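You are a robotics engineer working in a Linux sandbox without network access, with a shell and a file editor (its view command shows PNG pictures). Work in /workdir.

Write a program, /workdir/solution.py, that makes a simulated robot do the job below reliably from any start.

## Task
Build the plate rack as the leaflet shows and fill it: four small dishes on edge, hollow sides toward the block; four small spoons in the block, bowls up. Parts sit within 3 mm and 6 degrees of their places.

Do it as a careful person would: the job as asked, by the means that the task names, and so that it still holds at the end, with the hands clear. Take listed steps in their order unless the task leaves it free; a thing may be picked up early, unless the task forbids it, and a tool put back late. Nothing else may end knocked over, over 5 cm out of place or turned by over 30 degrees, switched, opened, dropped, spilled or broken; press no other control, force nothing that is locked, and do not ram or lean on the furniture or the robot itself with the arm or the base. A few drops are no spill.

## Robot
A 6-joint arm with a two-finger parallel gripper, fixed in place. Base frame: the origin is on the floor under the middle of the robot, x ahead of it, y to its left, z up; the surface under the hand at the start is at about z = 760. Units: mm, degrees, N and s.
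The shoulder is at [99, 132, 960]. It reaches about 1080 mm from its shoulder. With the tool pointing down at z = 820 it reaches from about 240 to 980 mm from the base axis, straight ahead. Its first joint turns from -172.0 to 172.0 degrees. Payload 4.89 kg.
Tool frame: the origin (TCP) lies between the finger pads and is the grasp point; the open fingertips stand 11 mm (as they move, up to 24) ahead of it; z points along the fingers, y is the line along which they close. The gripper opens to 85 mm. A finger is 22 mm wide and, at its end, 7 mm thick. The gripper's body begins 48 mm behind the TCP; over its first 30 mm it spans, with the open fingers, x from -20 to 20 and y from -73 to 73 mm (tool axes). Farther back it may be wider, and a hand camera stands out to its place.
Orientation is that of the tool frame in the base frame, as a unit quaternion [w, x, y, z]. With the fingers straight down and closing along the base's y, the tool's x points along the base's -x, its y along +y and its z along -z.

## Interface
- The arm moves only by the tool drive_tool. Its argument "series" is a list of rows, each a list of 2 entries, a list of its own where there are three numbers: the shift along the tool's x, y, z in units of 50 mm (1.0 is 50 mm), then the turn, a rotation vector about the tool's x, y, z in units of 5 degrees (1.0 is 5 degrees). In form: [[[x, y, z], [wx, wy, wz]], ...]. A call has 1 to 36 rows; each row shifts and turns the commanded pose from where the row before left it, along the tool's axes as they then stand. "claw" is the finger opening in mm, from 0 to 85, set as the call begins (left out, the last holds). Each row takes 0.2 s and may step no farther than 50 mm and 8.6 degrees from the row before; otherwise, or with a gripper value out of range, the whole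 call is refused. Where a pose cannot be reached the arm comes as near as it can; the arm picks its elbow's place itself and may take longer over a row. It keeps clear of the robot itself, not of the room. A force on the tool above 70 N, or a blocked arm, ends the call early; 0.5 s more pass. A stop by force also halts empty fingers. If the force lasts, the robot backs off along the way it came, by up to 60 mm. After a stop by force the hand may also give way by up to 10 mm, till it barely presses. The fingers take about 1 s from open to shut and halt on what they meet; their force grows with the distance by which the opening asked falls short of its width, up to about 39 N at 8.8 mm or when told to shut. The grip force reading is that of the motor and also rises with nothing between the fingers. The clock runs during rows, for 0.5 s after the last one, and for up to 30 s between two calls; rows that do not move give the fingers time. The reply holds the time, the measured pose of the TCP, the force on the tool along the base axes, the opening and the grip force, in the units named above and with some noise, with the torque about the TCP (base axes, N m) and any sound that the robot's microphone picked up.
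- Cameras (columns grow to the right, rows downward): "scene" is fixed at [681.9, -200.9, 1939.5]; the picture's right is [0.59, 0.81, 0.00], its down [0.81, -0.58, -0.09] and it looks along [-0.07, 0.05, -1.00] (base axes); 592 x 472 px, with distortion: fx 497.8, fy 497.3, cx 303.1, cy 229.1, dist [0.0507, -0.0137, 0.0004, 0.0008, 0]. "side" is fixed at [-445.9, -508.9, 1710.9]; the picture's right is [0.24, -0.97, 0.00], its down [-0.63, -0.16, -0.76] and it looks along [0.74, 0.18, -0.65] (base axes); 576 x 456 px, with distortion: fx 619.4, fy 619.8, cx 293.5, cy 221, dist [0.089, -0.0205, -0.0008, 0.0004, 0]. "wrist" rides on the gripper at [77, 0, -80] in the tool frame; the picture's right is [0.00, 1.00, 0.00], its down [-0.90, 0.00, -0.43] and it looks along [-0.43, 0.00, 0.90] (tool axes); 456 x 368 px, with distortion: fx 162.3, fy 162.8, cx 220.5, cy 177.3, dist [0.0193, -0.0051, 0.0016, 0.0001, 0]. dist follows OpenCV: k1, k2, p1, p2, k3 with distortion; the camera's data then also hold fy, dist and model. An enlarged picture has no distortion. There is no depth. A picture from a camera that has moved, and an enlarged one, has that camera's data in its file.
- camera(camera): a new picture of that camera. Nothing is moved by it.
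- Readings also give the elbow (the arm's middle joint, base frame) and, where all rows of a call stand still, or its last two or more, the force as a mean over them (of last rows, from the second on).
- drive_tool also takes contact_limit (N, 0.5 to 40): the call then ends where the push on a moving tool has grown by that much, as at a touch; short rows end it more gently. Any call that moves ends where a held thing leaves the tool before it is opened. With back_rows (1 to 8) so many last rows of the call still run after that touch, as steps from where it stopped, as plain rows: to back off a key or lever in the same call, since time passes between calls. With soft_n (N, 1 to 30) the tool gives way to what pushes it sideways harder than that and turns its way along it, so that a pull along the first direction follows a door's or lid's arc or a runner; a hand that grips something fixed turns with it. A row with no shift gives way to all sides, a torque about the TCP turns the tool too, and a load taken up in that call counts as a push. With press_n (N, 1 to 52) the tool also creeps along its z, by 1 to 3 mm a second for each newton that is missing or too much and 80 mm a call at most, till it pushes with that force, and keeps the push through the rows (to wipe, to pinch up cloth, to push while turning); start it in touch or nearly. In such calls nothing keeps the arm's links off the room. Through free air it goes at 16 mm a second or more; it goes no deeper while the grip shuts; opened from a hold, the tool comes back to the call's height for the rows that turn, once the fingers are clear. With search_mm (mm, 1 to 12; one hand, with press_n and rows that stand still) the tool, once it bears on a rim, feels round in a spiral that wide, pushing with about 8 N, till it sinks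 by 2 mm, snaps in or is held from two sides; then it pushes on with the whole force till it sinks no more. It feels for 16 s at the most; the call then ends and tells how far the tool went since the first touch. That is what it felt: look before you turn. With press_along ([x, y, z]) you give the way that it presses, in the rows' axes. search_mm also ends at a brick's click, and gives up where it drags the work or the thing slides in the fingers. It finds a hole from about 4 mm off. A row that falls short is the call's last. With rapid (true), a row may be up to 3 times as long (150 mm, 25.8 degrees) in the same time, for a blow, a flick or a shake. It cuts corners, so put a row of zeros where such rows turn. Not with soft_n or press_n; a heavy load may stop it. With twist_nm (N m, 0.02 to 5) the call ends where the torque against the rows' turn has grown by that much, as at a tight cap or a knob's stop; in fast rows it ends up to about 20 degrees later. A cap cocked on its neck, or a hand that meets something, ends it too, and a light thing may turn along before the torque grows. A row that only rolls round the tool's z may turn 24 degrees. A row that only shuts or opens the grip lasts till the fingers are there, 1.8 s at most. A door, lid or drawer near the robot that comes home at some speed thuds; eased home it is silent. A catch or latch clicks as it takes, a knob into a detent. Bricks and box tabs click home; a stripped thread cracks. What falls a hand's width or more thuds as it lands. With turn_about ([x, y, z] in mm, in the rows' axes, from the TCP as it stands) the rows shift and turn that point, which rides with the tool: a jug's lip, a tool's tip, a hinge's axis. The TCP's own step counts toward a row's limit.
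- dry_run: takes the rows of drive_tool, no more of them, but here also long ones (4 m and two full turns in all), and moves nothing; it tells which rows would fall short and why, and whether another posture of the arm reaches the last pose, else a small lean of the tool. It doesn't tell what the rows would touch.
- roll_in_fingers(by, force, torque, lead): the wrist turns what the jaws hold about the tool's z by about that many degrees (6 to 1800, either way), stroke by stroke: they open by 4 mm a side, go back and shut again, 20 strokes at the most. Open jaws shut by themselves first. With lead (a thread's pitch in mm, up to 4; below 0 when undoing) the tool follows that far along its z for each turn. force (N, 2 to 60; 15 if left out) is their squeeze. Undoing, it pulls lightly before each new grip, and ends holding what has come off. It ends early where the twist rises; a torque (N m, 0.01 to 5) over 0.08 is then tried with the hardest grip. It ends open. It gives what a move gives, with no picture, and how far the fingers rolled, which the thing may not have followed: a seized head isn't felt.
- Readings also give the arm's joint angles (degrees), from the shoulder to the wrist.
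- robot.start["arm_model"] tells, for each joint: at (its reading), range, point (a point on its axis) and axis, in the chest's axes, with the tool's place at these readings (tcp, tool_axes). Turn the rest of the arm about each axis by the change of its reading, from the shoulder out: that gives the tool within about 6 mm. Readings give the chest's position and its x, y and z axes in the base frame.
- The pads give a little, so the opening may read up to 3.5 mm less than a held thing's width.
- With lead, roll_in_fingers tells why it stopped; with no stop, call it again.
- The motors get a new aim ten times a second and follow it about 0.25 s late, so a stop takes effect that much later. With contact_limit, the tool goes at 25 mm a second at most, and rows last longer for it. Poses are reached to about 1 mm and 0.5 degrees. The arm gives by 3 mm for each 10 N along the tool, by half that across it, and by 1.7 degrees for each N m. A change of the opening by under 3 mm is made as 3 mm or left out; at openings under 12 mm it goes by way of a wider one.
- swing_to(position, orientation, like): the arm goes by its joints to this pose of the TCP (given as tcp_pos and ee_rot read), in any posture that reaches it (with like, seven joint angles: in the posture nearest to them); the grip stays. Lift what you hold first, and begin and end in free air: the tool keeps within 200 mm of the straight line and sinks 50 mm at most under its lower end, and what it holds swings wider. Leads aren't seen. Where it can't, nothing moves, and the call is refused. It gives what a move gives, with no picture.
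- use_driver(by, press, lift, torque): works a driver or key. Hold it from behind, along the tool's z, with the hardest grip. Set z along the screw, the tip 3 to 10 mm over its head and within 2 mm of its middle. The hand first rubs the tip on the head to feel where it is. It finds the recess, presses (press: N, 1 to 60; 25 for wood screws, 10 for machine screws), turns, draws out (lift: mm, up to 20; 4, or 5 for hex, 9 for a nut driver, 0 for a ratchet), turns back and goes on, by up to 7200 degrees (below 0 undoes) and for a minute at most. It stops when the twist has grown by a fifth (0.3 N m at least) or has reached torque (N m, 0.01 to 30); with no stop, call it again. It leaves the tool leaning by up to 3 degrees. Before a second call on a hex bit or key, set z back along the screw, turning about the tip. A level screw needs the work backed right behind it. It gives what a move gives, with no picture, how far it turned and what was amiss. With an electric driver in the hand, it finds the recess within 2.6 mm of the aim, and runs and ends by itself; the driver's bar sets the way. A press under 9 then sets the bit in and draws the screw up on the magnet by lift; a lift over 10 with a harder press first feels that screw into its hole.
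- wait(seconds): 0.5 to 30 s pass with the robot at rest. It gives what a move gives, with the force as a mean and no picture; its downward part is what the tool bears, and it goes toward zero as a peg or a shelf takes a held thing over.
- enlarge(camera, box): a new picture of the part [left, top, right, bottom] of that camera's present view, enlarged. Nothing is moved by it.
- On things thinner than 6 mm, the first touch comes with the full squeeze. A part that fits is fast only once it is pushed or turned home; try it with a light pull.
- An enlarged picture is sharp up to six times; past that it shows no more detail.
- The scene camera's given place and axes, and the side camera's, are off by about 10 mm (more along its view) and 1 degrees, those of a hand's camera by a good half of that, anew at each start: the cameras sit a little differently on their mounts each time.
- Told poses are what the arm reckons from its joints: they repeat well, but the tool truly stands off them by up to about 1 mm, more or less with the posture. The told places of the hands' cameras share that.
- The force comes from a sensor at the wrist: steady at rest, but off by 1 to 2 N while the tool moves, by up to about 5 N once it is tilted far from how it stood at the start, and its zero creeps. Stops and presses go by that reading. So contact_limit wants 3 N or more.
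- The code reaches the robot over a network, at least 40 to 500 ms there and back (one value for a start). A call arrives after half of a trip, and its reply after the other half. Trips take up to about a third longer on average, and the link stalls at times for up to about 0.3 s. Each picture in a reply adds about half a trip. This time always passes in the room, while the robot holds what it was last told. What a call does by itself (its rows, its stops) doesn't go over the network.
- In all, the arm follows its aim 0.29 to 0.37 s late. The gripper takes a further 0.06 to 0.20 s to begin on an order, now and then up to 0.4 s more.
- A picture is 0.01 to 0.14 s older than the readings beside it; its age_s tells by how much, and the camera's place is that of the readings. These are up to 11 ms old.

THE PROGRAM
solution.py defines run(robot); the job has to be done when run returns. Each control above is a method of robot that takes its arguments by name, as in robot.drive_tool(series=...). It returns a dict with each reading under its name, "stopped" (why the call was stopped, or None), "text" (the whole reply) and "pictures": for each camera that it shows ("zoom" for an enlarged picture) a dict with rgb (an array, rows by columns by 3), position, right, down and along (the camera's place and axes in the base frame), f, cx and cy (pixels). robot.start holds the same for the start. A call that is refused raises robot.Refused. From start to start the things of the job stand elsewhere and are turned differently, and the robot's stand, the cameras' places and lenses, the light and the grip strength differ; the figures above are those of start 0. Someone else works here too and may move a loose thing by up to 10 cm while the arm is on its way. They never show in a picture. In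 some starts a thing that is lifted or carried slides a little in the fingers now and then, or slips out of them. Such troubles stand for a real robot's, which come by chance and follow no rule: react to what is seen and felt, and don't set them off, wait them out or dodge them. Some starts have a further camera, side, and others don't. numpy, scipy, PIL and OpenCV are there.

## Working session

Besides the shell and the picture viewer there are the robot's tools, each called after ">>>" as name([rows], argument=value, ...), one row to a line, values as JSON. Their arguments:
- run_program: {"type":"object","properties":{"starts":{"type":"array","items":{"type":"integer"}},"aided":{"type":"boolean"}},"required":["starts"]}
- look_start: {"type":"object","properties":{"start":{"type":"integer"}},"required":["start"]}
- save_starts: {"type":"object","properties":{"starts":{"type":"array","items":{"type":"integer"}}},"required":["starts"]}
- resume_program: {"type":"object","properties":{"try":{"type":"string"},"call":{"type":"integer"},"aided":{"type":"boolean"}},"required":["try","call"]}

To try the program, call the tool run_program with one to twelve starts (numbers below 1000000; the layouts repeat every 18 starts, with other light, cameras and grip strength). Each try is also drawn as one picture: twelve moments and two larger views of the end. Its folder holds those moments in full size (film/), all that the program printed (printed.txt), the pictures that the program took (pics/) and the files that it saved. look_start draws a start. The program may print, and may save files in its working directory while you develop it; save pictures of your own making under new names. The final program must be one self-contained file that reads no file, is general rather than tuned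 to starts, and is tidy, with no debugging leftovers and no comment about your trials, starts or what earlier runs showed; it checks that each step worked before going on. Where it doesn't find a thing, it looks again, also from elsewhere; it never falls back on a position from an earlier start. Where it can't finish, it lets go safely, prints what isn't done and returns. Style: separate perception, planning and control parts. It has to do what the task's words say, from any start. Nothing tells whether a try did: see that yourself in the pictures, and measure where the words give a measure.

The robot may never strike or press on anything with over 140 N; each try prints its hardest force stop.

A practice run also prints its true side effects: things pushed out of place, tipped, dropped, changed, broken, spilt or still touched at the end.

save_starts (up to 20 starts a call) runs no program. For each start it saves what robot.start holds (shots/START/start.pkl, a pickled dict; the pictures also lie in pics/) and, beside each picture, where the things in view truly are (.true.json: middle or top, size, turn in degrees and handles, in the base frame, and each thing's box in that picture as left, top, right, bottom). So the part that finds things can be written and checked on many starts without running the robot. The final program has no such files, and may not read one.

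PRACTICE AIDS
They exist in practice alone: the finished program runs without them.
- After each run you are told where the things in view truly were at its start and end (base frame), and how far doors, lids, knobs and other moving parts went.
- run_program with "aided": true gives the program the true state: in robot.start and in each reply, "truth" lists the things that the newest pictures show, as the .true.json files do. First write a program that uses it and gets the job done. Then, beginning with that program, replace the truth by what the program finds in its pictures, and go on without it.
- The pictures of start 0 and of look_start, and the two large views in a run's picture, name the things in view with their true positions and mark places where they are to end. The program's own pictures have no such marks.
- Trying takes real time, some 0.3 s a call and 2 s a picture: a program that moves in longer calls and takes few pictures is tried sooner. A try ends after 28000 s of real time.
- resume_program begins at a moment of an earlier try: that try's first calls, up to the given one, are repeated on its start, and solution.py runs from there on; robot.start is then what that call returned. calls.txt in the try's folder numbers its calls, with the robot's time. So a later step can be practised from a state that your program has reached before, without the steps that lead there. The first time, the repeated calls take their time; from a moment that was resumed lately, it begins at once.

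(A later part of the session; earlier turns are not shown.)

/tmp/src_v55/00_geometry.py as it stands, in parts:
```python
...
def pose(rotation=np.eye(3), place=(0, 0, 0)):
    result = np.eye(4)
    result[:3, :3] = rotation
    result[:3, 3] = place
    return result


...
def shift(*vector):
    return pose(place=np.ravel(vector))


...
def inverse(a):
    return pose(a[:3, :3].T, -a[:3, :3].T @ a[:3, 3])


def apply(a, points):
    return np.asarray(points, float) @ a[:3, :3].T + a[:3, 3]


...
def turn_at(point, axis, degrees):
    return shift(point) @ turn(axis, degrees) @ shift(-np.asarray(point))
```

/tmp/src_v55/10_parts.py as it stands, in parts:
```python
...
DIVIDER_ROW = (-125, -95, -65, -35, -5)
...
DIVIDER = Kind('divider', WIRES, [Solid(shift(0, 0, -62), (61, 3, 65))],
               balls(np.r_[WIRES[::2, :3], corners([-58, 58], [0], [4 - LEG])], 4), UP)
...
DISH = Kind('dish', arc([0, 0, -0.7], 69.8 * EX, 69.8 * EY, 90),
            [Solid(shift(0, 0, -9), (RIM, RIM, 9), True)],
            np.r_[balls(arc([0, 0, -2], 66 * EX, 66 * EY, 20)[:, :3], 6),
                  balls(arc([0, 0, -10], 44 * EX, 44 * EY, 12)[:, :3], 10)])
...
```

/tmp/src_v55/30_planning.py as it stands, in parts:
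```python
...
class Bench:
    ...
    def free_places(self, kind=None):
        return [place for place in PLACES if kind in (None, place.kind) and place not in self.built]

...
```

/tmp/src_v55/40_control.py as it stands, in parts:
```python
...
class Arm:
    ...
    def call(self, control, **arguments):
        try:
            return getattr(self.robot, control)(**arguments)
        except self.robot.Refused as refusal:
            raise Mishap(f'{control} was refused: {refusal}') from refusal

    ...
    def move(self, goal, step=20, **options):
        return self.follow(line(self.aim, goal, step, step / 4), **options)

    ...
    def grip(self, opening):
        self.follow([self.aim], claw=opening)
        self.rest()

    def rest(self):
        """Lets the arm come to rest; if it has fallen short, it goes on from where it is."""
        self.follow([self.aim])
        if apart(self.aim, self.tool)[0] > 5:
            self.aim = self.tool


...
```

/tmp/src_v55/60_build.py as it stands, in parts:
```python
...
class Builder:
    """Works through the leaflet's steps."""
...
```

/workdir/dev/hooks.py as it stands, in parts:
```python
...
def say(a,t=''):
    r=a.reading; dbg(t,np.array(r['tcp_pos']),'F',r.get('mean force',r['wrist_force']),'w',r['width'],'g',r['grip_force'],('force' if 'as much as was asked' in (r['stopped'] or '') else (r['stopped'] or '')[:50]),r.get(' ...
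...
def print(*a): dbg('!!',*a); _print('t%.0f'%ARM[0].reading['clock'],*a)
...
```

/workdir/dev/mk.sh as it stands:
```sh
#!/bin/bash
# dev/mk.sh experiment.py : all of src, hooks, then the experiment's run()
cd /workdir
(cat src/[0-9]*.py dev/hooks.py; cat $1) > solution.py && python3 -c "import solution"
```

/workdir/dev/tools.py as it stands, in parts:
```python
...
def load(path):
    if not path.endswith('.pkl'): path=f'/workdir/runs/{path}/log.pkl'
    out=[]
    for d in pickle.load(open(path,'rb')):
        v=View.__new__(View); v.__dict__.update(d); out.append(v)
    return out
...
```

```bash
cd /workdir; cat src/40_control.py; grep -n "HANDLING" -B22 -A16 src/30_planning.py | sed -n 1,90p
```

```text
# ----------------------------------------------------------------------------------------
# Control: the arm and its camera
# ----------------------------------------------------------------------------------------


class Mishap(Exception):
    """A step did not go as it should."""


class Arm:
    """Moves the tool and keeps track of the pose that it was last told to take."""

    def __init__(self, robot):
        self.robot, self.reading = robot, robot.start
        self.aim = self.tool

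    @property
    def tool(self):
        w, x, y, z = self.reading['ee_rot']
        return pose(Rotation.from_quat([x, y, z, w]).as_matrix(), self.reading['tcp_pos'])

    @property
    def opening(self):
        return self.reading['width']

    def call(self, control, **arguments):
        try:
            return getattr(self.robot, control)(**arguments)
        except self.robot.Refused as refusal:
            raise Mishap(f'{control} was refused: {refusal}') from refusal

    def rows(self, poses):
        steps = [inverse(a) @ b for a, b in zip([self.aim] + poses, poses)]
        return [[(step[:3, 3] / 50).tolist(), (rotation_vector(step) / 5).tolist()] for step in steps]

    def can_follow(self, poses):
        every = len(poses) // 36 + 1
        return 'would fall short' not in self.call('dry_run', series=self.rows(poses[::-every][::-1]))

    def follow(self, poses, **options):
        """Goes through the poses; tells whether nothing stopped the arm."""
        while poses:
            batch, poses = poses[:36], poses[36:]
            self.reading = self.call('drive_tool', series=self.rows(batch), **options)
            if self.reading['stopped']:
                self.aim = self.tool
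                return False
            self.aim = batch[-1]
        return True

    def travel(self, poses, step=48, **options):
        """A long move through free air; tells whether the arm arrived."""
        for _ in range(3):
            rows = lines([self.aim] + poses, step, 8)
            if not self.follow(rows + rows[-1:], **options):
                raise Mishap(f'the arm was stopped: {self.reading["stopped"]}')
            distance, angle = apart(self.tool, poses[-1])
            if distance < 4 and angle < 2:
                self.aim = blend(self.aim, self.tool, 0.4)
                return True
            self.aim, poses = self.tool, poses[-1:]
        return False

    def move(self, goal, step=20, **options):
        return self.follow(line(self.aim, goal, step, step / 4), **options)

    def creep(self, goal, near=1.5, push=8):
        """Feels its way toward the goal; tells whether it came that near to it."""
        for force in (4, push):
            arrived = self.move(goal, 3, contact_limit=force)
            if arrived or apart(self.tool, goal)[0] < near:
                break
        self.rest()
        return apart(self.tool, goal)[0] < near + arrived

    def wipe(self, poses, push, **options):
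        """Goes through the poses while it pushes down."""
        self.follow(poses, press_n=push, press_along=(-self.aim[2, :3]).tolist(), **options)
        self.aim = self.tool
        self.rest()

    def search(self, width, push):
        """Pushes down and feels round in a spiral until the load sinks."""
        self.wipe([self.aim] * 2, push, search_mm=width)

    def settle(self, goal, points, tolerance=0.5):
        """Corrects the pose until these points of the tool are where the goal has them."""
        for _ in range(5):
            if np.linalg.norm(apply(goal, points) - apply(self.tool, points), axis=1).max() < tolerance:
                break
            self.aim = blend(self.aim, self.tool, 0.5)
            self.move(goal, 8)

    def grip(self, opening):
        self.follow([self.aim], claw=opening)
        self.rest()

    def rest(self):
        """Lets the arm come to rest; if it has fallen short, it goes on from where it is."""
        self.follow([self.aim])
        if apart(self.aim, self.tool)[0] > 5:
            self.aim = self.tool


def told_eye(picture):
    return frame(picture['position'], picture['along'], picture['right'])


class Camera:
    """The camera on the hand, and where on the hand it is believed to sit."""

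    def __init__(self, arm):
        self.arm, self.mount, self.offsets = arm, HAND_CAMERA, []
        self.whole = arm.call('camera', camera='wrist')['pictures']['wrist']

    def look(self, points):
        """A new picture with the arm at rest, enlarged to the points."""
        self.arm.rest()
        tool = self.arm.tool
        whole = View(self.whole, tool @ self.mount)
        pixels = whole.project(points)
        low = np.clip(pixels.min(0) - 3, 0, whole.size - 40)
        high = np.clip(pixels.max(0) + 3, low + 40, whole.size)
        picture = self.arm.call('enlarge', camera='wrist', box=np.r_[low, high].tolist())['pictures']['zoom']
        exact = told_eye(picture) @ inverse(HAND_CAMERA)
        self.offsets.append(tool[:3, 3] - exact[:3, 3])
        exact = shift(np.mean(self.offsets[-12:], axis=0)) @ exact
        return View(picture, exact @ self.mount, exact, self.arm.opening)


class Pilot:
    """Takes the tool along free routes, with its load: a thing whose pose is given in the tool's axes."""

    def __init__(self, arm, bench):
        self.arm, self.bench, self.load = arm, bench, None
        self.kinematics = Kinematics(arm.robot.start)

    @property
    def planner(self):
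        return Planner(self.kinematics, self.bench.solids(), self.load)

    def extras(self, opening=None):
        """The balls that cover the fingers, as they are and at another opening."""
        return np.concatenate([fingers(width) for width in (self.arm.opening, opening) if width is not None])

    def go(self, goal, opening=None):
        """Tells whether there was a route that took the tool to the goal."""
        options = {'step': 20} if self.load else {} if opening is None else {'claw': opening}
        for poses in itertools.islice(self.planner.routes(self.arm.aim, goal, self.extras(opening)), 4):
            if self.arm.can_follow(poses):
                return self.arm.travel(poses, **options)
        return False

    def reaches(self, goal):
        """Tells whether the robot itself finds that the tool can come down to the goal."""
        over = shift(0, 0, 100) @ goal
        return self.arm.can_follow(self.planner.path(self.arm.aim, over, -np.inf, 0) + [goal])

    def withdraw(self, goal):
        """Goes straight toward the goal for as long as the arm itself has room."""
        clearance = Planner(self.kinematics, self.bench.solids()).clearance
        self.arm.follow(list(itertools.takewhile(lambda tool: clearance(tool) > -25, line(self.arm.aim, goal, 9, 2))))

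    def rise(self):
        self.withdraw(self.planner.lifted(self.arm.aim, min(self.bench.table + 300, self.arm.aim[2, 3] + 130)))
370-        tool, slack = on_handle(x, tilt, way)
371-        cost = 8 + abs(tilt) / 4 + abs(x + 10) / 8
372-        yield Grasp(unrolled @ tool, inverse(tool), opening, cost, slack + 5 * abs(where[2, 1]), rough=True)
373-
374-
375-class Handling(NamedTuple):
376-    """How a kind of part is taken and set down."""
377-    grasps: Callable
378-    width: tuple        # the least and greatest opening at which the fingers hold it
379-    play: tuple         # how far it may sit off in the fingers: shifts and turns in its own axes
380-    way_in: tuple       # steps from clear of the rack to just over its seat: along the base, and up
381-    push: float         # the force with which it may be pushed in
382-    search: float       # how far round the hand may feel for its seat
383-    short: float        # how far above its place the hand has to stop
384-    slack: float        # how much higher still it may be let go
385-    release: float      # the opening that lets it go
386-    lift: float = 35    # how far it is raised before it is carried
387-    tries: tuple = ((0, 0),) * 4    # offsets along and across the base; a wide one only feels how low the part hangs
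388-    rests: Callable = lambda bench: []  # gives poses, in the base's axes, in which it can lie to be taken anew
389-
390-
391-OVER = 4    # how far over the mouth of its seat a part is brought before it is felt down
392:HANDLING = {
393-    DIVIDER: Handling(divider_grasps, width=(4, 6.7), play=(2, 0.4, 1, 2, 1, 0.2),
394-                      way_in=((0, 32), (0, HOLE_DEPTH + OVER)),
395-                      push=8, search=2.5, short=-3, slack=6, release=14, rests=divider_rests,
396-                      tries=((0, 0), (9, 0), (0, 0), (0, 0), (0, 0))),
397-    BLOCK: Handling(block_grasps, width=(37.5, 42), play=(2, 0.3, 2, 0.3, 2, 0.2),
398-                    way_in=((0, 30), (0, DOWEL_HEIGHT + OVER)),
399-                    push=8, search=2.5, short=-3, slack=4.5, release=60, rests=block_rests),
400-    DISH: Handling(dish_grasps, width=(1.2, 3.5), play=(0, 0, 0.3, 0.5, 0.5, 2),
401-                   way_in=((-6.7, 135), (-6.7, 106.5), (3.8, 106), (3.3, 14), (0, 12)),
402-                   push=8, search=0, short=-4, slack=16, release=12.5, lift=95),
403-    SPOON: Handling(spoon_grasps, width=(8.5, 12.5), play=(2, 0.3, 0.3, 0.5, 2, 0.5),
404-                    way_in=((0, 70), (0, SLOT_DEPTH + OVER)),
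405-                    push=4, search=0, short=4, slack=16, release=19, rests=spoon_rests,
406-                    tries=((0, 0), (-1, 0), (1, 0), (0, -1.5), (0, 1.5), (-1.8, 0), (1.8, 0), (0, -3), (0, 3)))}
407-
408-
--
434-    def room_to_take(self, where, grasp, motions):
435-        tool, clearance = where @ grasp.tool, self.planner.clearance
436-        shallow = tool @ shift(0, 0, -grasp.slack)
437-        ground = min(self.bench.table + BOARD, self.kind.lowest(where))
438-        tips = apply(shallow, finger_corners(grasp.opening))
439-        if np.any((tips[:, 2] < ground - 1) & (self.bench.inset(tips) > -12)):
440-            return -np.inf
441-        jaws = np.r_[fingers(grasp.opening), fingers(grasp.opening) * [1, 0, 1, 1]]
442-        return min(clearance(tool) + 8, clearance(tool @ shift(0, 0, -40)),
443-                   clearance(shift(0, 0, 105) @ motions[-1] @ tool),
444-                   *(clearance(motion @ tool) + 8 for motion in motions[2:-1:2]),
445-                   2 * distances(moved_balls(shallow, jaws), self.others).min() + 16)
446-
447-    def room_to_set(self, tool, grasp):
448-        clearance = self.planner.clearance
449-        return min(clearance(shift(0, 0, 20) @ tool, fingers(grasp.opening)) + 10, clearance(tool) + 8,
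450-                   clearance(tool @ shift(0, 0, -30)) + 25, clearance(shift(0, 0, 130) @ tool))
451-
452-    def between(self, where, goals, direct):
453-        """The plans that bring the thing from a pose to one of the goals, each with its cost; the best first."""
454-        plans, motions = [], way_up(self.kind, where, direct)
455-        leans = where is self.thing.pose and self.bench.leans(self.thing)
456:        for grasp in (shallow_grasps if leans else HANDLING[self.kind].grasps)(where) if goals else []:
457-            if direct and grasp.rough:
458-                continue
459-            taking, room = where @ grasp.tool, self.room_to_take(where, grasp, motions)
460-            failures = self.bench.failures(taking) + 0.6 * self.bench.failures(taking @ turn(UP, 180))
461-            for (cost, goal), twin in itertools.product(goals if room > 4 else [], self.kind.twins):
462-                setting = self.bench.base @ goal @ twin @ inverse(grasp.held)
463-                least = min(room, self.room_to_set(setting, grasp), 28)
464-                if least > 4:
465-                    first, last = (self.kinematics.posture(tool).angles[1:] for tool in (taking, setting))
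466-                    effort = np.abs(last - first).sum() / 50 + (abs(first[2]) + abs(last[2])) / 100
467-                    merit = least - effort - cost - grasp.cost - 12 * failures
468-                    plans.append(Plan(merit, grasp, motions, goal @ twin, direct))
469-        return sorted(plans, key=lambda plan: -plan.merit)
470-
471-    def gap(self, goal, solids):
472-        return distances(moved_balls(self.bench.base @ goal, self.kind.balls), solids).min()
473-
474-    def free_rests(self):
475:        rests = HANDLING[self.kind].rests(self.bench)
476-        return [rest for rest in rests if self.gap(shift(0, 0, 5) @ rest, self.others) > 3]
477-
478-    def plans(self, place):
479-        """The plans for a place; a thing that no good grasp takes there goes to a rest from which one does."""
480-        base, loose = self.bench.base, bulk_of(thing for thing in self.bench.loose if thing is not self.thing)
481-        goals, rests = [(0, place.pose)] if self.gap(place.pose, loose) > 0 else [], self.free_rests()
482-        plans = self.between(self.thing.pose, goals, True)
483-        rested = any(apart(base @ rest, self.thing.pose)[0] < 12 for rest in rests)
```

```bash
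cd /workdir; cp solution.py /tmp/final_v55.py; cat src/00_geometry.py | sed -n 1,140p; python3 - <<'E'
import json,glob
f=sorted(glob.glob('shots/*/**/*side.true.json',recursive=True))[0]
for t in json.load(open(f))['things']: print(t['name'],t['size'],t['tilt'],t['foot_top_z'])
E
grep -n "def divider_grasps" -A32 src/30_planning.py; grep -n "def dish_grasps" -A40 src/30_planning.py
```

```text
"""Builds the plate rack of the leaflet and fills it with four dishes and four spoons.

Lengths are in mm, angles in degrees, forces in N.  A pose is a 4 x 4 matrix; without
further words it is given in the robot's base frame.
"""
import itertools
from collections import Counter
from contextlib import suppress
from functools import cached_property
from typing import Callable, NamedTuple

import cv2
import numpy as np
from scipy import fft, ndimage
from scipy.optimize import least_squares
from scipy.spatial.distance import cdist
from scipy.spatial.transform import Rotation

TABLE, BOARD = 760, 8   # the height of the table, and that of the boards which may lie on it

# ----------------------------------------------------------------------------------------
# Geometry
# ----------------------------------------------------------------------------------------

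EX, EY, UP = np.eye(3)


def unit(vector):
    vector = np.asarray(vector, float)
    return vector / np.linalg.norm(vector, axis=-1, keepdims=True)


def pose(rotation=np.eye(3), place=(0, 0, 0)):
    result = np.eye(4)
    result[:3, :3] = rotation
    result[:3, 3] = place
    return result


def rotation(vector):
    """The matrix of a rotation vector in degrees."""
    return cv2.Rodrigues(np.radians(np.asarray(vector, float)))[0]


def rotation_vector(matrix):
    return Rotation.from_matrix(matrix[:3, :3]).as_rotvec(degrees=True)


def shift(*vector):
    return pose(place=np.ravel(vector))


def turn(axis, degrees):
    return pose(rotation(unit(axis) * degrees))


def nudge(six):
    """The pose of three shifts and a rotation vector."""
    return pose(rotation(six[3:]), six[:3])


def inverse(a):
    return pose(a[:3, :3].T, -a[:3, :3].T @ a[:3, 3])


def apply(a, points):
    return np.asarray(points, float) @ a[:3, :3].T + a[:3, 3]


def frame(place, z, x):
    """A pose whose z axis is z and whose x axis is as near to x as can be."""
    z = unit(z)
    x = unit(np.asarray(x, float) - z * np.dot(x, z))
    return pose(np.c_[x, np.cross(z, x), z], place)


def heading(degrees):
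    return np.array([np.cos(np.radians(degrees)), np.sin(np.radians(degrees)), 0.0])


def bearing(vector):
    return np.degrees(np.arctan2(vector[1], vector[0]))


def level(vector):
    return unit([vector[0], vector[1], 0.0])


def angle_between(a, b):
    return np.degrees(np.arccos(np.clip(np.dot(unit(a), unit(b)), -1, 1)))


def apart(a, b):
    """The distance and the angle between two poses."""
    return np.linalg.norm(a[:3, 3] - b[:3, 3]), np.linalg.norm(rotation_vector(inverse(a) @ b))


def blend(a, b, share):
    spin = rotation_vector(inverse(a) @ b)
    return pose(a[:3, :3] @ rotation(spin * share), a[:3, 3] + share * (b[:3, 3] - a[:3, 3]))


def corners(*ranges):
    return np.array(list(itertools.product(*ranges)), float)


def line(a, b, step, spin):
    """Poses from a to b that are at most this step and this turn apart."""
    distance, angle = apart(a, b)
    count = int(max(1, np.ceil(distance / step), np.ceil(angle / spin)))
    return [blend(a, b, (i + 1) / count) for i in range(count)]


def lines(poses, step, spin):
    return [between for a, b in zip(poses, poses[1:]) for between in line(a, b, step, spin)]


def turn_at(point, axis, degrees):
    return shift(point) @ turn(axis, degrees) @ shift(-np.asarray(point))
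plate rack base [300.0, 150.0, 32.0] 0 [760.0, 792.0]
wire divider [6.0, 124.0, 130.0] 3 [768.0, 898.0]
wire divider [6.0, 124.0, 130.0] 3 [768.0, 898.0]
wire divider [6.0, 124.0, 130.0] 3 [768.0, 898.0]
wire divider [6.0, 124.0, 130.0] 3 [768.0, 898.0]
wire divider [6.0, 124.0, 130.0] 3 [768.0, 898.0]
small steel dish [141.0, 141.0, 18.0] 0 [768.0, 786.0]
small steel dish [141.0, 141.0, 18.0] 0 [768.0, 786.0]
small steel dish [141.0, 141.0, 18.0] 0 [768.0, 786.0]
small steel dish [141.0, 141.0, 18.0] 0 [768.0, 786.0]
spoon block [40.0, 120.0, 60.0] 0 [768.0, 828.0]
small steel spoon [26.0, 136.0, 6.0] 0 [775.0, 781.0]
small steel spoon [26.0, 136.0, 6.0] 0 [775.0, 781.0]
small steel spoon [26.0, 136.0, 6.0] 0 [775.0, 781.0]
small steel spoon [26.0, 136.0, 6.0] 0 [775.0, 781.0]
large blue board [320.0, 320.0, 8.0] 0 [760.0, 768.0]
304:def divider_grasps(where):
305-    """On the top bar, leaning so that the camera sees the legs; one that lies flat is pinched from above."""
306-    for side, way in itertools.product((1, -1), (EX, -EX)):
307-        for pitch in (0, 20, -20):
308-            yield firm_grasp(on_bar([0, 0, 0], 24 * side, pitch, way, 18), 20, abs(pitch) / 3)
309-        for x, lean in itertools.product((0, 28, -28), (35, 45, 55, 65, 75)):
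310-            yield firm_grasp(on_bar([x, 0, 0], lean * side, 0, way, 16), 16, lean / 5 + abs(x) / 7, 9)
311-        for x, z, lean in itertools.product((0, 28, -28), (0, -CROSSBAR), range(50, 131, 10)):
312-            tool = on_bar([x, 0, z], lean * side, 0, way, 8)
313-            slant = angle_between((where @ tool)[:3, 2], -UP)
314-            if slant < 25:
315-                yield firm_grasp(tool, 16, (8 if z else 45) + slant / 2 + abs(x) / 7, 6.3)
316-
317-
318-def divider_rests(bench):
319-    """Flat on the base's free half, with the top bar jutting out over an edge, where a finger can get under it."""
320-    return [frame([*bar, WIRE], outward, np.cross(outward, UP))
321-            for bar, outward in (((80, 100), EY), ((80, -100), -EY), ((186, 0), EX))]
322-
323-
324-def block_rests(bench):
325-    """Beside the base, away from its free half, and well on the table."""
326-    rests = [shift(x, y, BLOCK_HEIGHT - BASE_HEIGHT) for x in (-110, -70, 270) for y in (-140, 140)]
327-    return [rest for rest in rests if bench.inset((bench.base @ rest)[:3, 3]) > 30]
328-
329-
330-def spoon_rests(bench):
331-    """Where spoons were laid out."""
332-    return [inverse(bench.base) @ thing.pose for thing in bench.vacated if thing.kind is SPOON]
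333-
334-
335-def block_grasps(where):
336-    for pitch, offset, way in itertools.product((0, 20, -20), (0, 25, -25), (EX, -EX)):
341:def dish_grasps(where, opening=16):
342-    """On the brim, which turns flat to the pads; where the dish lies flat, one finger reaches low under it."""
343-    tilts, lowest = ((110,), 85) if Thing(DISH, where).overturned else ((48, 70, 90), 62)
344-    for tilt, direction, side in itertools.product(tilts, range(0, 360, 12), (1, -1)):
345-        sin, cos, outward = np.sin(np.radians(tilt)), np.cos(np.radians(tilt)), heading(direction)
346-        along, across = -(sin * outward + cos * UP), cos * outward - sin * UP
347-        middle, depth = ((RIM + BRIM) * cos + 1.5 * sin) / 2, (90 - tilt) / 8.5 - BRIM * sin - 0.5
348-        tool = frame(middle * across + (depth - fingertip(opening)) * along, along, side * np.cross(across, along))
349-        held = frame([0, -side, fingertip(2) + BRIM + 0.5], -side * EY, -UP)
350-        slant = angle_between((where @ tool)[:3, 2], -UP)
351-        if slant < lowest:
352-            cost = abs(tilt - angle_between(where[:3, 2], UP) - 48) / 4 - 20 * (where[2, :3] @ outward)
353-            yield Grasp(tool, held, opening, cost, 3.5, (7.5, 4.4) if tilt < 60 else ())
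354-
355-
356-def spoon_grasps(where, opening=19):
357-    """On the edges of the handle, leaning over the bowl; else a pinch from above, however it is rolled."""
358-    def on_handle(x, tilt, way):
359-        along = rotation(EY * tilt) @ -UP
360-        corner = FINGER_WIDTH / 2 * abs(along[0])
361-        height = min(1, corner - 5)
362-        return frame([x, 0, height] - fingertip(opening) * along, along, way), (height - corner - 1.5) / along[2]
363-
364-    for twin, tilt in itertools.product(SPOON.twins, (50, 55, 45, 60)):
365-        if abs(where[2, 1]) < 0.4 and (where @ twin)[2, 2] > -0.2:
366-            tool, slack = on_handle(-19, tilt, UP)
367-            yield firm_grasp(twin @ tool, opening, abs(tilt - 50) / 2, slack)
368-    unrolled = turn(EX, np.degrees(np.arctan2(-where[2, 1], where[2, 2])))
369-    for x, tilt, way in itertools.product((-19, -48, 8), (0, 25, -25), (EX, -EX)):
370-        tool, slack = on_handle(x, tilt, way)
371-        cost = 8 + abs(tilt) / 4 + abs(x + 10) / 8
372-        yield Grasp(unrolled @ tool, inverse(tool), opening, cost, slack + 5 * abs(where[2, 1]), rough=True)
373-
374-
375-class Handling(NamedTuple):
376-    """How a kind of part is taken and set down."""
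377-    grasps: Callable
378-    width: tuple        # the least and greatest opening at which the fingers hold it
379-    play: tuple         # how far it may sit off in the fingers: shifts and turns in its own axes
380-    way_in: tuple       # steps from clear of the rack to just over its seat: along the base, and up
381-    push: float         # the force with which it may be pushed in
```

```bash
cd /workdir; cat dev/e8.py | head -60; echo ------; cat dev/e10.py | head -60; grep -n "def review" -B2 -A42 src/50_scout.py; grep -n "def fit_standing" -A28 src/2*.py
```

```text
def placed(kind,T): return [s._replace(pose=T@s.pose) for s in kind.solids]
def run(robot):
    a=Arm(robot); st=dict(robot.start); st['arm_model']=MODEL; kin=Kinematics(st); pl=Planner(kin,[])
    G=pose(place=[764.67,73.52,786.07])@rim_grasp(45,48,1,16)@shift(0,0,-40)
    print(robot.dry_run(series=a.rows(pl.path(a.aim,G,1100,0)))['text'],len(pl.path(a.aim,G,1100,0)))
    a=Arm(robot); cam=Camera(a); cam.mount=MOUNT; B=B0; st=dict(robot.start); st['arm_model']=MODEL; kin=Kinematics(st)
    get=lambda n:[np.array(t['centre']) for t in TRUTH if t['name']==n]
    ds=[pose(place=c+[0,0,9]) for c in sorted(get('small steel dish'),key=lambda c:np.hypot(*c[:2]))]
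    sp=[frame(c,UP,V) for c in sorted(get('small steel spoon'),key=lambda c:c@U)]
    o=min(get('wire divider'),key=lambda c:c@U)-213*U; o[2]=760
    fixed=[Solid(shift(0,0,668),(3000,3000,100))]+placed(LEAFLET,frame(o+69*U+89*V,UP,U))+placed(BASE,B)+[Solid(shift(o+625*U+151*V+125*UP),(40,40,125),True)]
    for x in DIVIDER_ROW: fixed+=placed(DIVIDER,B@shift(x,0,113)@turn(UP,90))
    K=B@shift(90,0,60)@turn(UP,90); fixed+=placed(BLOCK,K)
    def planner(): return Planner(kin,fixed+[s for d in ds for s in placed(DISH,d)])
    def go(T,held=np.zeros((0,4)),**kw):
        for r in planner().routes(a.aim,T,np.r_[fingers(max(a.opening,kw.get('claw',0))),held]):
            if a.can_follow(r): return a.travel(r,**kw)
            print('dry run refused',robot.dry_run(series=a.rows(r[:36]))['text'],len(r),kin.posture(r[-1])[0]); break
        raise Mishap('no route %s %s'%(planner().clearance(a.aim),planner().clearance(T)))
    def measure(k):
        vs=[]
        for s in (-1,1):
            go(cam.pose_for(apply(B,[-65,0,90]),230,-UP+V*.5+U*.3*s,-V)); vs.append(cam.look(apply(B,corners([-155,155],[-78,78],[0,140]))))
        B2=fit(vs,BASE.outline,B,[3,3,0,0,0,1]); print('base',(inverse(B)@B2.pose)[:3,3],B2.quality)
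        for x in DIVIDER_ROW:
            P=B2.pose@shift(x,0,113)@turn(UP,90); f=fit(vs,DIVIDER.outline,P,[.5,.3,.3,3,.1,.2],about=P@shift(0,0,-120)); print(' div',apply(inverse(B2.pose)@f.pose,[0,0,0])-[x,0,113],round(f.quality,2))
        for i in range(k):
            P=frame(apply(B2.pose,[DIVIDER_ROW[i]+22.65,0,70.5]),B[:3,0],UP); f=fit(vs,DISH.outline,P@shift(0,0,-2),[1,1,3,2,4,0]); E=inverse(P)@f.pose
            print(' dish',apply(E,[0,0,-9])+[0,0,9],rotation_vector(E),round(f.quality,2))
    try:
        for k in range(4):
            C=ds[0]; vs=[]; e=-level(C[:3,3]); side=np.cross(UP,e)
            for s in (.25,-.25):
                go(cam.pose_for(C[:3,3],230,-UP+side*s-e*.3,e),claw=16); vs.append(cam.look(DISH.hull(C,5)))
            f=fit(vs,DISH.outline,C,[3,3,2,2,2,0]); C=f.pose; print('dish',C[:3,3],C[:3,2],f.quality)
            ds.pop(0); pl=planner(); best=[]
            P=B@shift(DIVIDER_ROW[k]+18+(0.3 if k==0 else 1.3),0,35)@turn(EY,3.5)@frame([0,0,35.5],EX,UP)
            for di in range(0,360,15):
                for sd in (1,-1):
                    G=C@rim_grasp(di,48,sd,16); H=frame([0,0,83.4],-sd*EY,-UP)-0; H[:3,3]+=H[:3,2]; T=P@inverse(H)
                    best.append((min(pl.clearance(G)+10,pl.clearance(G@shift(0,0,-70)),pl.clearance(T),pl.clearance(shift(0,0,130)@G),30)-np.abs(kin.posture(G)[0][1:]-kin.posture(T)[0][1:]).sum()/50+(min(0,kin.posture(G)[0][1])/5 if k!=3 else 0) if kin.posture(G) and kin.posture(T) else -99,di,sd,G,H))
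            sc,di,sd,G,H=max(best,key=lambda b:b[0]); print('grasp',sc,di,sd,kin.posture(G)[0],np.sign(C[:3,2]@G[:3,1]),H[:3,2])
            ds.append(C); go(G@shift(0,0,-40)); ds.pop(); a.move(G@shift(0,0,-20),8); a.settle(G@shift(0,0,-20),[[0,0,24]],.7)
            hit=a.touch(G,4); say(a,'at'); a.grip(0); say(a,'gripped')
            a.move(shift(0,0,40)@a.aim,5); a.move(shift(0,0,90)@a.aim,15); say(a,'lifted')
            up=lambda x,h:B@shift(DIVIDER_ROW[k]+x,0,h+70.5)@frame([0,0,0],EX,UP)
            go(up(16,130)@inverse(H),moved_balls(H,DISH.balls))
            def refit(H):
                v=cam.look(DISH.hull(a.tool@H,8)); f=fit([v],DISH.outline,v.tool@H,[2,.3,1.5,2,0,.3],about=v.tool@shift(0,0,17)); return H
            H=refit(H); a.move(up(16,122)@inverse(H),8); print(a.touch(up(16,108.5)@inverse(H),4),a.touch(up(26.5,108)@inverse(H),4),a.touch(up(26.5,6)@inverse(H),5)); say(a,'in')
            H=refit(H); T=P@inverse(H); a.move(shift(0,0,4)@T,3); a.settle(shift(0,0,4)@T,[[0,0,115]],.6); say(a,'leaned')
            for F in (4,8):
                a.touch(shift(0,0,-4)@T,F); a.follow([a.aim]*2); say(a,'down'); E=inverse(P)@a.tool@H; print('   off',E[:3,3],rotation_vector(E))
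                if E[0,3]<1.5: break
            a.grip(12.5); a.move(shift(0,0,40)@a.aim,8); fixed+=placed(DISH,P)
            measure(k+1)
        for k in range(4):
            S=sp[k]; vs=[]
            for s in (.25,-.25):
                go(cam.pose_for(S[:3,3],200,-UP+U*s+V*.1,-V),claw=19); vs.append(cam.look(SPOON.hull(S,8)))
------
def placed(kind,T): return [s._replace(pose=T@s.pose) for s in kind.solids]
def run(robot):
    a=Arm(robot); cam=Camera(a); cam.mount=MOUNT; B=B0; st=dict(robot.start); st['arm_model']=MODEL; kin=Kinematics(st)
    get=lambda n:[np.array(t['centre']) for t in TRUTH if t['name']==n]
    ds=[pose(place=c+[0,0,9]) for c in sorted(get('small steel dish'),key=lambda c:np.hypot(*c[:2]))]
    sp=[frame(c,UP,V) for c in sorted(get('small steel spoon'),key=lambda c:c@U)]
    o=min(get('wire divider'),key=lambda c:c@U)-213*U; o[2]=760
    fixed=[Solid(shift(0,0,668),(3000,3000,100))]+placed(LEAFLET,frame(o+69*U+89*V,UP,U))+placed(BASE,B)+[Solid(shift(o+625*U+151*V+125*UP),(40,40,125),True)]
    for x in DIVIDER_ROW: fixed+=placed(DIVIDER,B@shift(x,0,113)@turn(UP,90))
    K=B@shift(90,0,60)@turn(UP,90); fixed+=placed(BLOCK,K)
    def planner(): return Planner(kin,fixed+[s for d in ds for s in placed(DISH,d)])
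    def go(T,held=np.zeros((0,4)),**kw):
        for r in planner().routes(a.aim,T,np.r_[fingers(max(a.opening,kw.get('claw',0))),held]):
            if a.can_follow(r): return a.travel(r,**kw)
            print('dry run refused',robot.dry_run(series=a.rows(r[:36]))['text'],len(r),kin.posture(r[-1])[0]); break
        raise Mishap('no route %s %s'%(planner().clearance(a.aim),planner().clearance(T)))
    def measure(k):
        vs=[]
        for s in (-1,1):
            go(cam.pose_for(apply(B,[-65,0,90]),230,-UP+V*.5+U*.3*s,-V)); vs.append(cam.look(apply(B,corners([-155,155],[-78,78],[0,140]))))
        B2=fit(vs,BASE.outline,B,[3,3,0,0,0,1]); print('base',(inverse(B)@B2.pose)[:3,3],B2.quality)
        for x in DIVIDER_ROW:
            P=B2.pose@shift(x,0,113)@turn(UP,90); f=fit(vs,DIVIDER.outline,P,[.5,.3,.3,3,.1,.2],about=P@shift(0,0,-120)); print(' div %.1f'%(apply(inverse(B2.pose)@f.pose,[0,0,0])[0]-x),end='')
        for i in range(k):
            P=frame(apply(B2.pose,[DIVIDER_ROW[i]+22.65,0,70.5]),B[:3,0],UP); f=fit(vs,DISH.outline,P@shift(0,0,-2),[1,1,3,2,4,0]); E=inverse(P)@f.pose
            print(' dish',apply(E,[0,0,-9])+[0,0,9],rotation_vector(E),round(f.quality,2))
    def look2(C,dist,pts,claw):
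        e=-level(C[:3,3]); side=np.cross(UP,e); vs=[]; pl=planner()
        for s in (.25,-.25):
            for lean in (.3,.5,.7,.9,1.2):
                T=cam.pose_for(C[:3,3],dist,-UP+side*s-e*lean,e)
                if pl.clearance(T,fingers(claw))>20: break
            go(T,claw=claw); vs.append(cam.look(pts))
        return vs
    try:
        for k in range(4):
            C=ds[0]; vs=look2(C,230,DISH.hull(C,5),16)
            f=fit(vs,DISH.outline,C,[3,3,2,2,2,0]); C=f.pose; print('dish',C[:3,3],C[:3,2],f.quality)
            ds.pop(0); pl=planner(); best=[]
            th,ps=[(4.6,3),(4.6,3),(5.3,0),(4.6,3)][k]
            xb=22.65-7.45+113.5*np.tan(np.radians(th))+27*np.tan(np.radians(ps))
            P=B@shift(DIVIDER_ROW[k]+xb,0,0)@turn(UP,ps)@turn(EY,-(th-1))@frame([0,0,70.5],EX,UP)
            for di in range(0,360,15):
                for sd in (1,-1):
                    G=C@rim_grasp(di,48,sd,16); H=frame([0,0,83.4],-sd*EY,-UP)-0; H[:3,3]+=H[:3,2]; T=P@inverse(H)
                    best.append((min(pl.clearance(G)+10,pl.clearance(G@shift(0,0,-70)),pl.clearance(T),pl.clearance(shift(0,0,130)@G),30)-np.abs(kin.posture(G)[0][1:]-kin.posture(T)[0][1:]).sum()/50 if kin.posture(G) and kin.posture(T) else -99,di,sd,G,H))
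            sc,di,sd,G,H=max(best,key=lambda b:b[0]); print('grasp',sc,di,sd,kin.posture(G)[0],'xb',xb)
            ds.append(C); go(G@shift(0,0,-40)); ds.pop(); a.move(G@shift(0,0,-20),8); a.settle(G@shift(0,0,-20),[[0,0,24]],.7)
            hit=a.touch(G,4); a.grip(0); say(a,'gripped')
            a.move(shift(0,0,40)@a.aim,5); a.move(shift(0,0,90)@a.aim,15)
            up=lambda x,h:B@shift(DIVIDER_ROW[k]+x,0,h+70.5)@frame([0,0,0],EX,UP)
            go(up(16,130)@inverse(H),moved_balls(H,DISH.balls))
            v=cam.look(DISH.hull(a.tool@H,8))
            a.move(up(16,122)@inverse(H),8); print(a.touch(up(16,108.5)@inverse(H),4),a.touch(up(26.5,108)@inverse(H),4),a.touch(up(26,6)@inverse(H),5))
            T=P@inverse(H); a.move(shift(0,0,4)@T,3); a.settle(shift(0,0,4)@T,[[0,0,154]],.4); say(a,'leaned'); cam.look(DISH.hull(a.tool@H,8))
            for F in (4,8):
                a.touch(shift(0,0,-4)@T,F); a.follow([a.aim]*2); E=inverse(P)@a.tool@H; print('   off',E[:3,3],rotation_vector(E),'foot',apply(inverse(B)@a.tool@H,[-70.5,0,0])-[DIVIDER_ROW[k],0,0],a.reading.get('mean force'))
                if E[0,3]<1.5: break
            a.grip(12.5); a.move(shift(0,0,40)@a.aim,8); fixed+=placed(DISH,P)
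            measure(k+1)
242-        return [view for view in (self.view_from(front + aside, points) for aside in asides) if view]
243-
244:    def review(self, kind):
245-        """Looks at the rack from two sides, and from others while a part is missed.
246-
247-        The places for that kind which are no longer filled become free; what has fallen into free ones is returned.
248-        """
249-        bench, places = self.bench, [place for place in PLACES if place.kind is kind]
250-        seen, looked = {}, False
251-        for asides in SLANTS:
252-            views = self.side_views(kind, [bench.base @ place.pose for place in places], bench.base[:3, 1], asides)
253-            for place in places if views else []:
254-                result, looked = fit_standing(views, place, bench.base), True
255-                if result.quality > STANDING[kind]:
256-                    seen.setdefault(place, result.pose)
257-            if looked and all(place in seen for place in places if place in bench.built):
258-                break
259-        if not looked:
260-            raise Mishap('no way was found to a view of the rack')
261-        bench.built = [place for place in bench.built if place in seen or place.kind is not kind]
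262-        return [Thing(kind, where, FALLEN[kind], SURE) for place, where in seen.items() if place not in bench.built]
src/22_search.py:250:def fit_standing(views, place, base):
src/22_search.py-251-    """A part in its place on the rack, where it may lean a little; a dish leans back on a divider."""
src/22_search.py-252-    where, kind, spread = base @ place.pose, place.kind, (1.5, 1.5, 1.5, 2.5, 2.5, 2)
src/22_search.py-253-    foot = pose(base[:3, :3], [*where[:2, 3], base[2, 3] + place.sunk])
src/22_search.py-254-    if kind is DISH:
src/22_search.py-255-        where, spread = where @ turn_at([-RIM, 0, 0], EY, 4), (1.5, 1.5, 1, 0, 1, 1)
src/22_search.py-256-    rows = above(base[2, 3] + (RIM if kind is DISH else place.sunk), where, kind.outline)
src/22_search.py-257-    return fit(views, rows, where, spread, (9, 4, 1.5), about=foot)
src/22_search.py-258-
src/22_search.py-259-
src/22_search.py-260-def fit_leaning(views, support, table):
src/22_search.py-261-    """A divider that leans on a standing one.  Its legs stand beside the sockets, so it is the higher of the two."""
src/22_search.py-262-    foot, fits = frame([*apply(support, -LEG * UP)[:2], table + BASE_HEIGHT], UP, support[:3, 0]), []
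src/22_search.py-263-    for degrees in (-21, -13, -5, 5, 13, 21):
src/22_search.py-264-        about = foot @ shift(0, LEG * np.sin(np.radians(degrees)) - 2 * np.sign(degrees), 0)
src/22_search.py-265-        result = fit(views, WIRES, about @ turn(EX, degrees) @ shift(0, 0, LEG), (5, 5, 1.5, 3, 1.5, 4), about=about)
src/22_search.py-266-        raised = apply(result.pose, -LEG * UP)[2] > foot[2, 3] - HOLE_DEPTH / 2
src/22_search.py-267-        fits.append(result._replace(quality=result.quality * raised))
src/22_search.py-268-    return best_of(fits)
src/22_search.py-269-
src/22_search.py-270-
src/22_search.py-271-class Sighting(NamedTuple):
src/22_search.py-272-    """The bare base in a picture: its pose, the holes that show, and their middles in that picture."""
src/22_search.py-273-    view: View
src/22_search.py-274-    pose: np.ndarray
src/22_search.py-275-    holes: np.ndarray
src/22_search.py-276-    pixels: np.ndarray
src/22_search.py-277-
src/22_search.py-278-
```

```bash
cd /workdir; for f in $(grep -l " div " runs/0[012]*/printed.txt | head -8); do echo "=== $f"; grep -E "div|dish \[|off|spoon" $f | cut -c1-230 | head -48; done
```

```text
grep: runs/0[012]*/printed.txt: No such file or directory
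```

```bash
cd /workdir; cat > dev/e62.py <<'E'
ONLY=('divider','dish'); VAR=[None]
def report(self,what):
    T=self.arm.call('camera',camera='wrist').get('truth') or []; B=inverse(self.bench.base); out=[]
    for t in T:
        c=apply(B,t['centre'])
        if t['name'] in('wire divider','small steel dish') and abs(c[1])<20 and -140<c[0]<10:
            ref=min((x+(13.7 if 'dish' in t['name'] else 0) for x in DIVIDER_ROW),key=lambda x:abs(x-(c[0]+3)))
            out.append((ref,'%s%.1f/%d'%('D' if 'dish' in t['name'] else '|',c[0]-ref,t['tilt'])))
    own=[apply(B@q.pose,[0,0,-9] if what=='dish' else [0,0,0])[0] for q in QS if q.quality>.5]
    print(what,' '.join(s for _,s in sorted(out)),'  own',np.array(own))
_release=Builder.release
def release(self,place):
    arm,base=self.arm,self.bench.base
    if VAR[0] is None: VAR[0]=RNG.choice('AB'); print('variant',VAR[0])
    if place.kind is DIVIDER:
        seat=apply(base,[place.pose[0,3],0,-4]); upright=arm.aim
        arm.move(turn_at(seat,base[:3,1],4.5)@arm.aim,2); arm.rest(); say(arm,'leaned')
        if VAR[0]=='B':
            arm.grip(14); arm.move(shift(-4*base[:3,0])@upright,2); arm.rest(); arm.move(upright,2)
    _release(self,place); report(self,place.kind.name)
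    if place.kind is DISH and not self.bench.free_places():
        for _ in range(3):
            for _ in range(4): arm.call('wait',seconds=30)
            report(self,'later')
Builder.release=release
E
dev/mk.sh dev/e62.py
```

```text
(no output)
```

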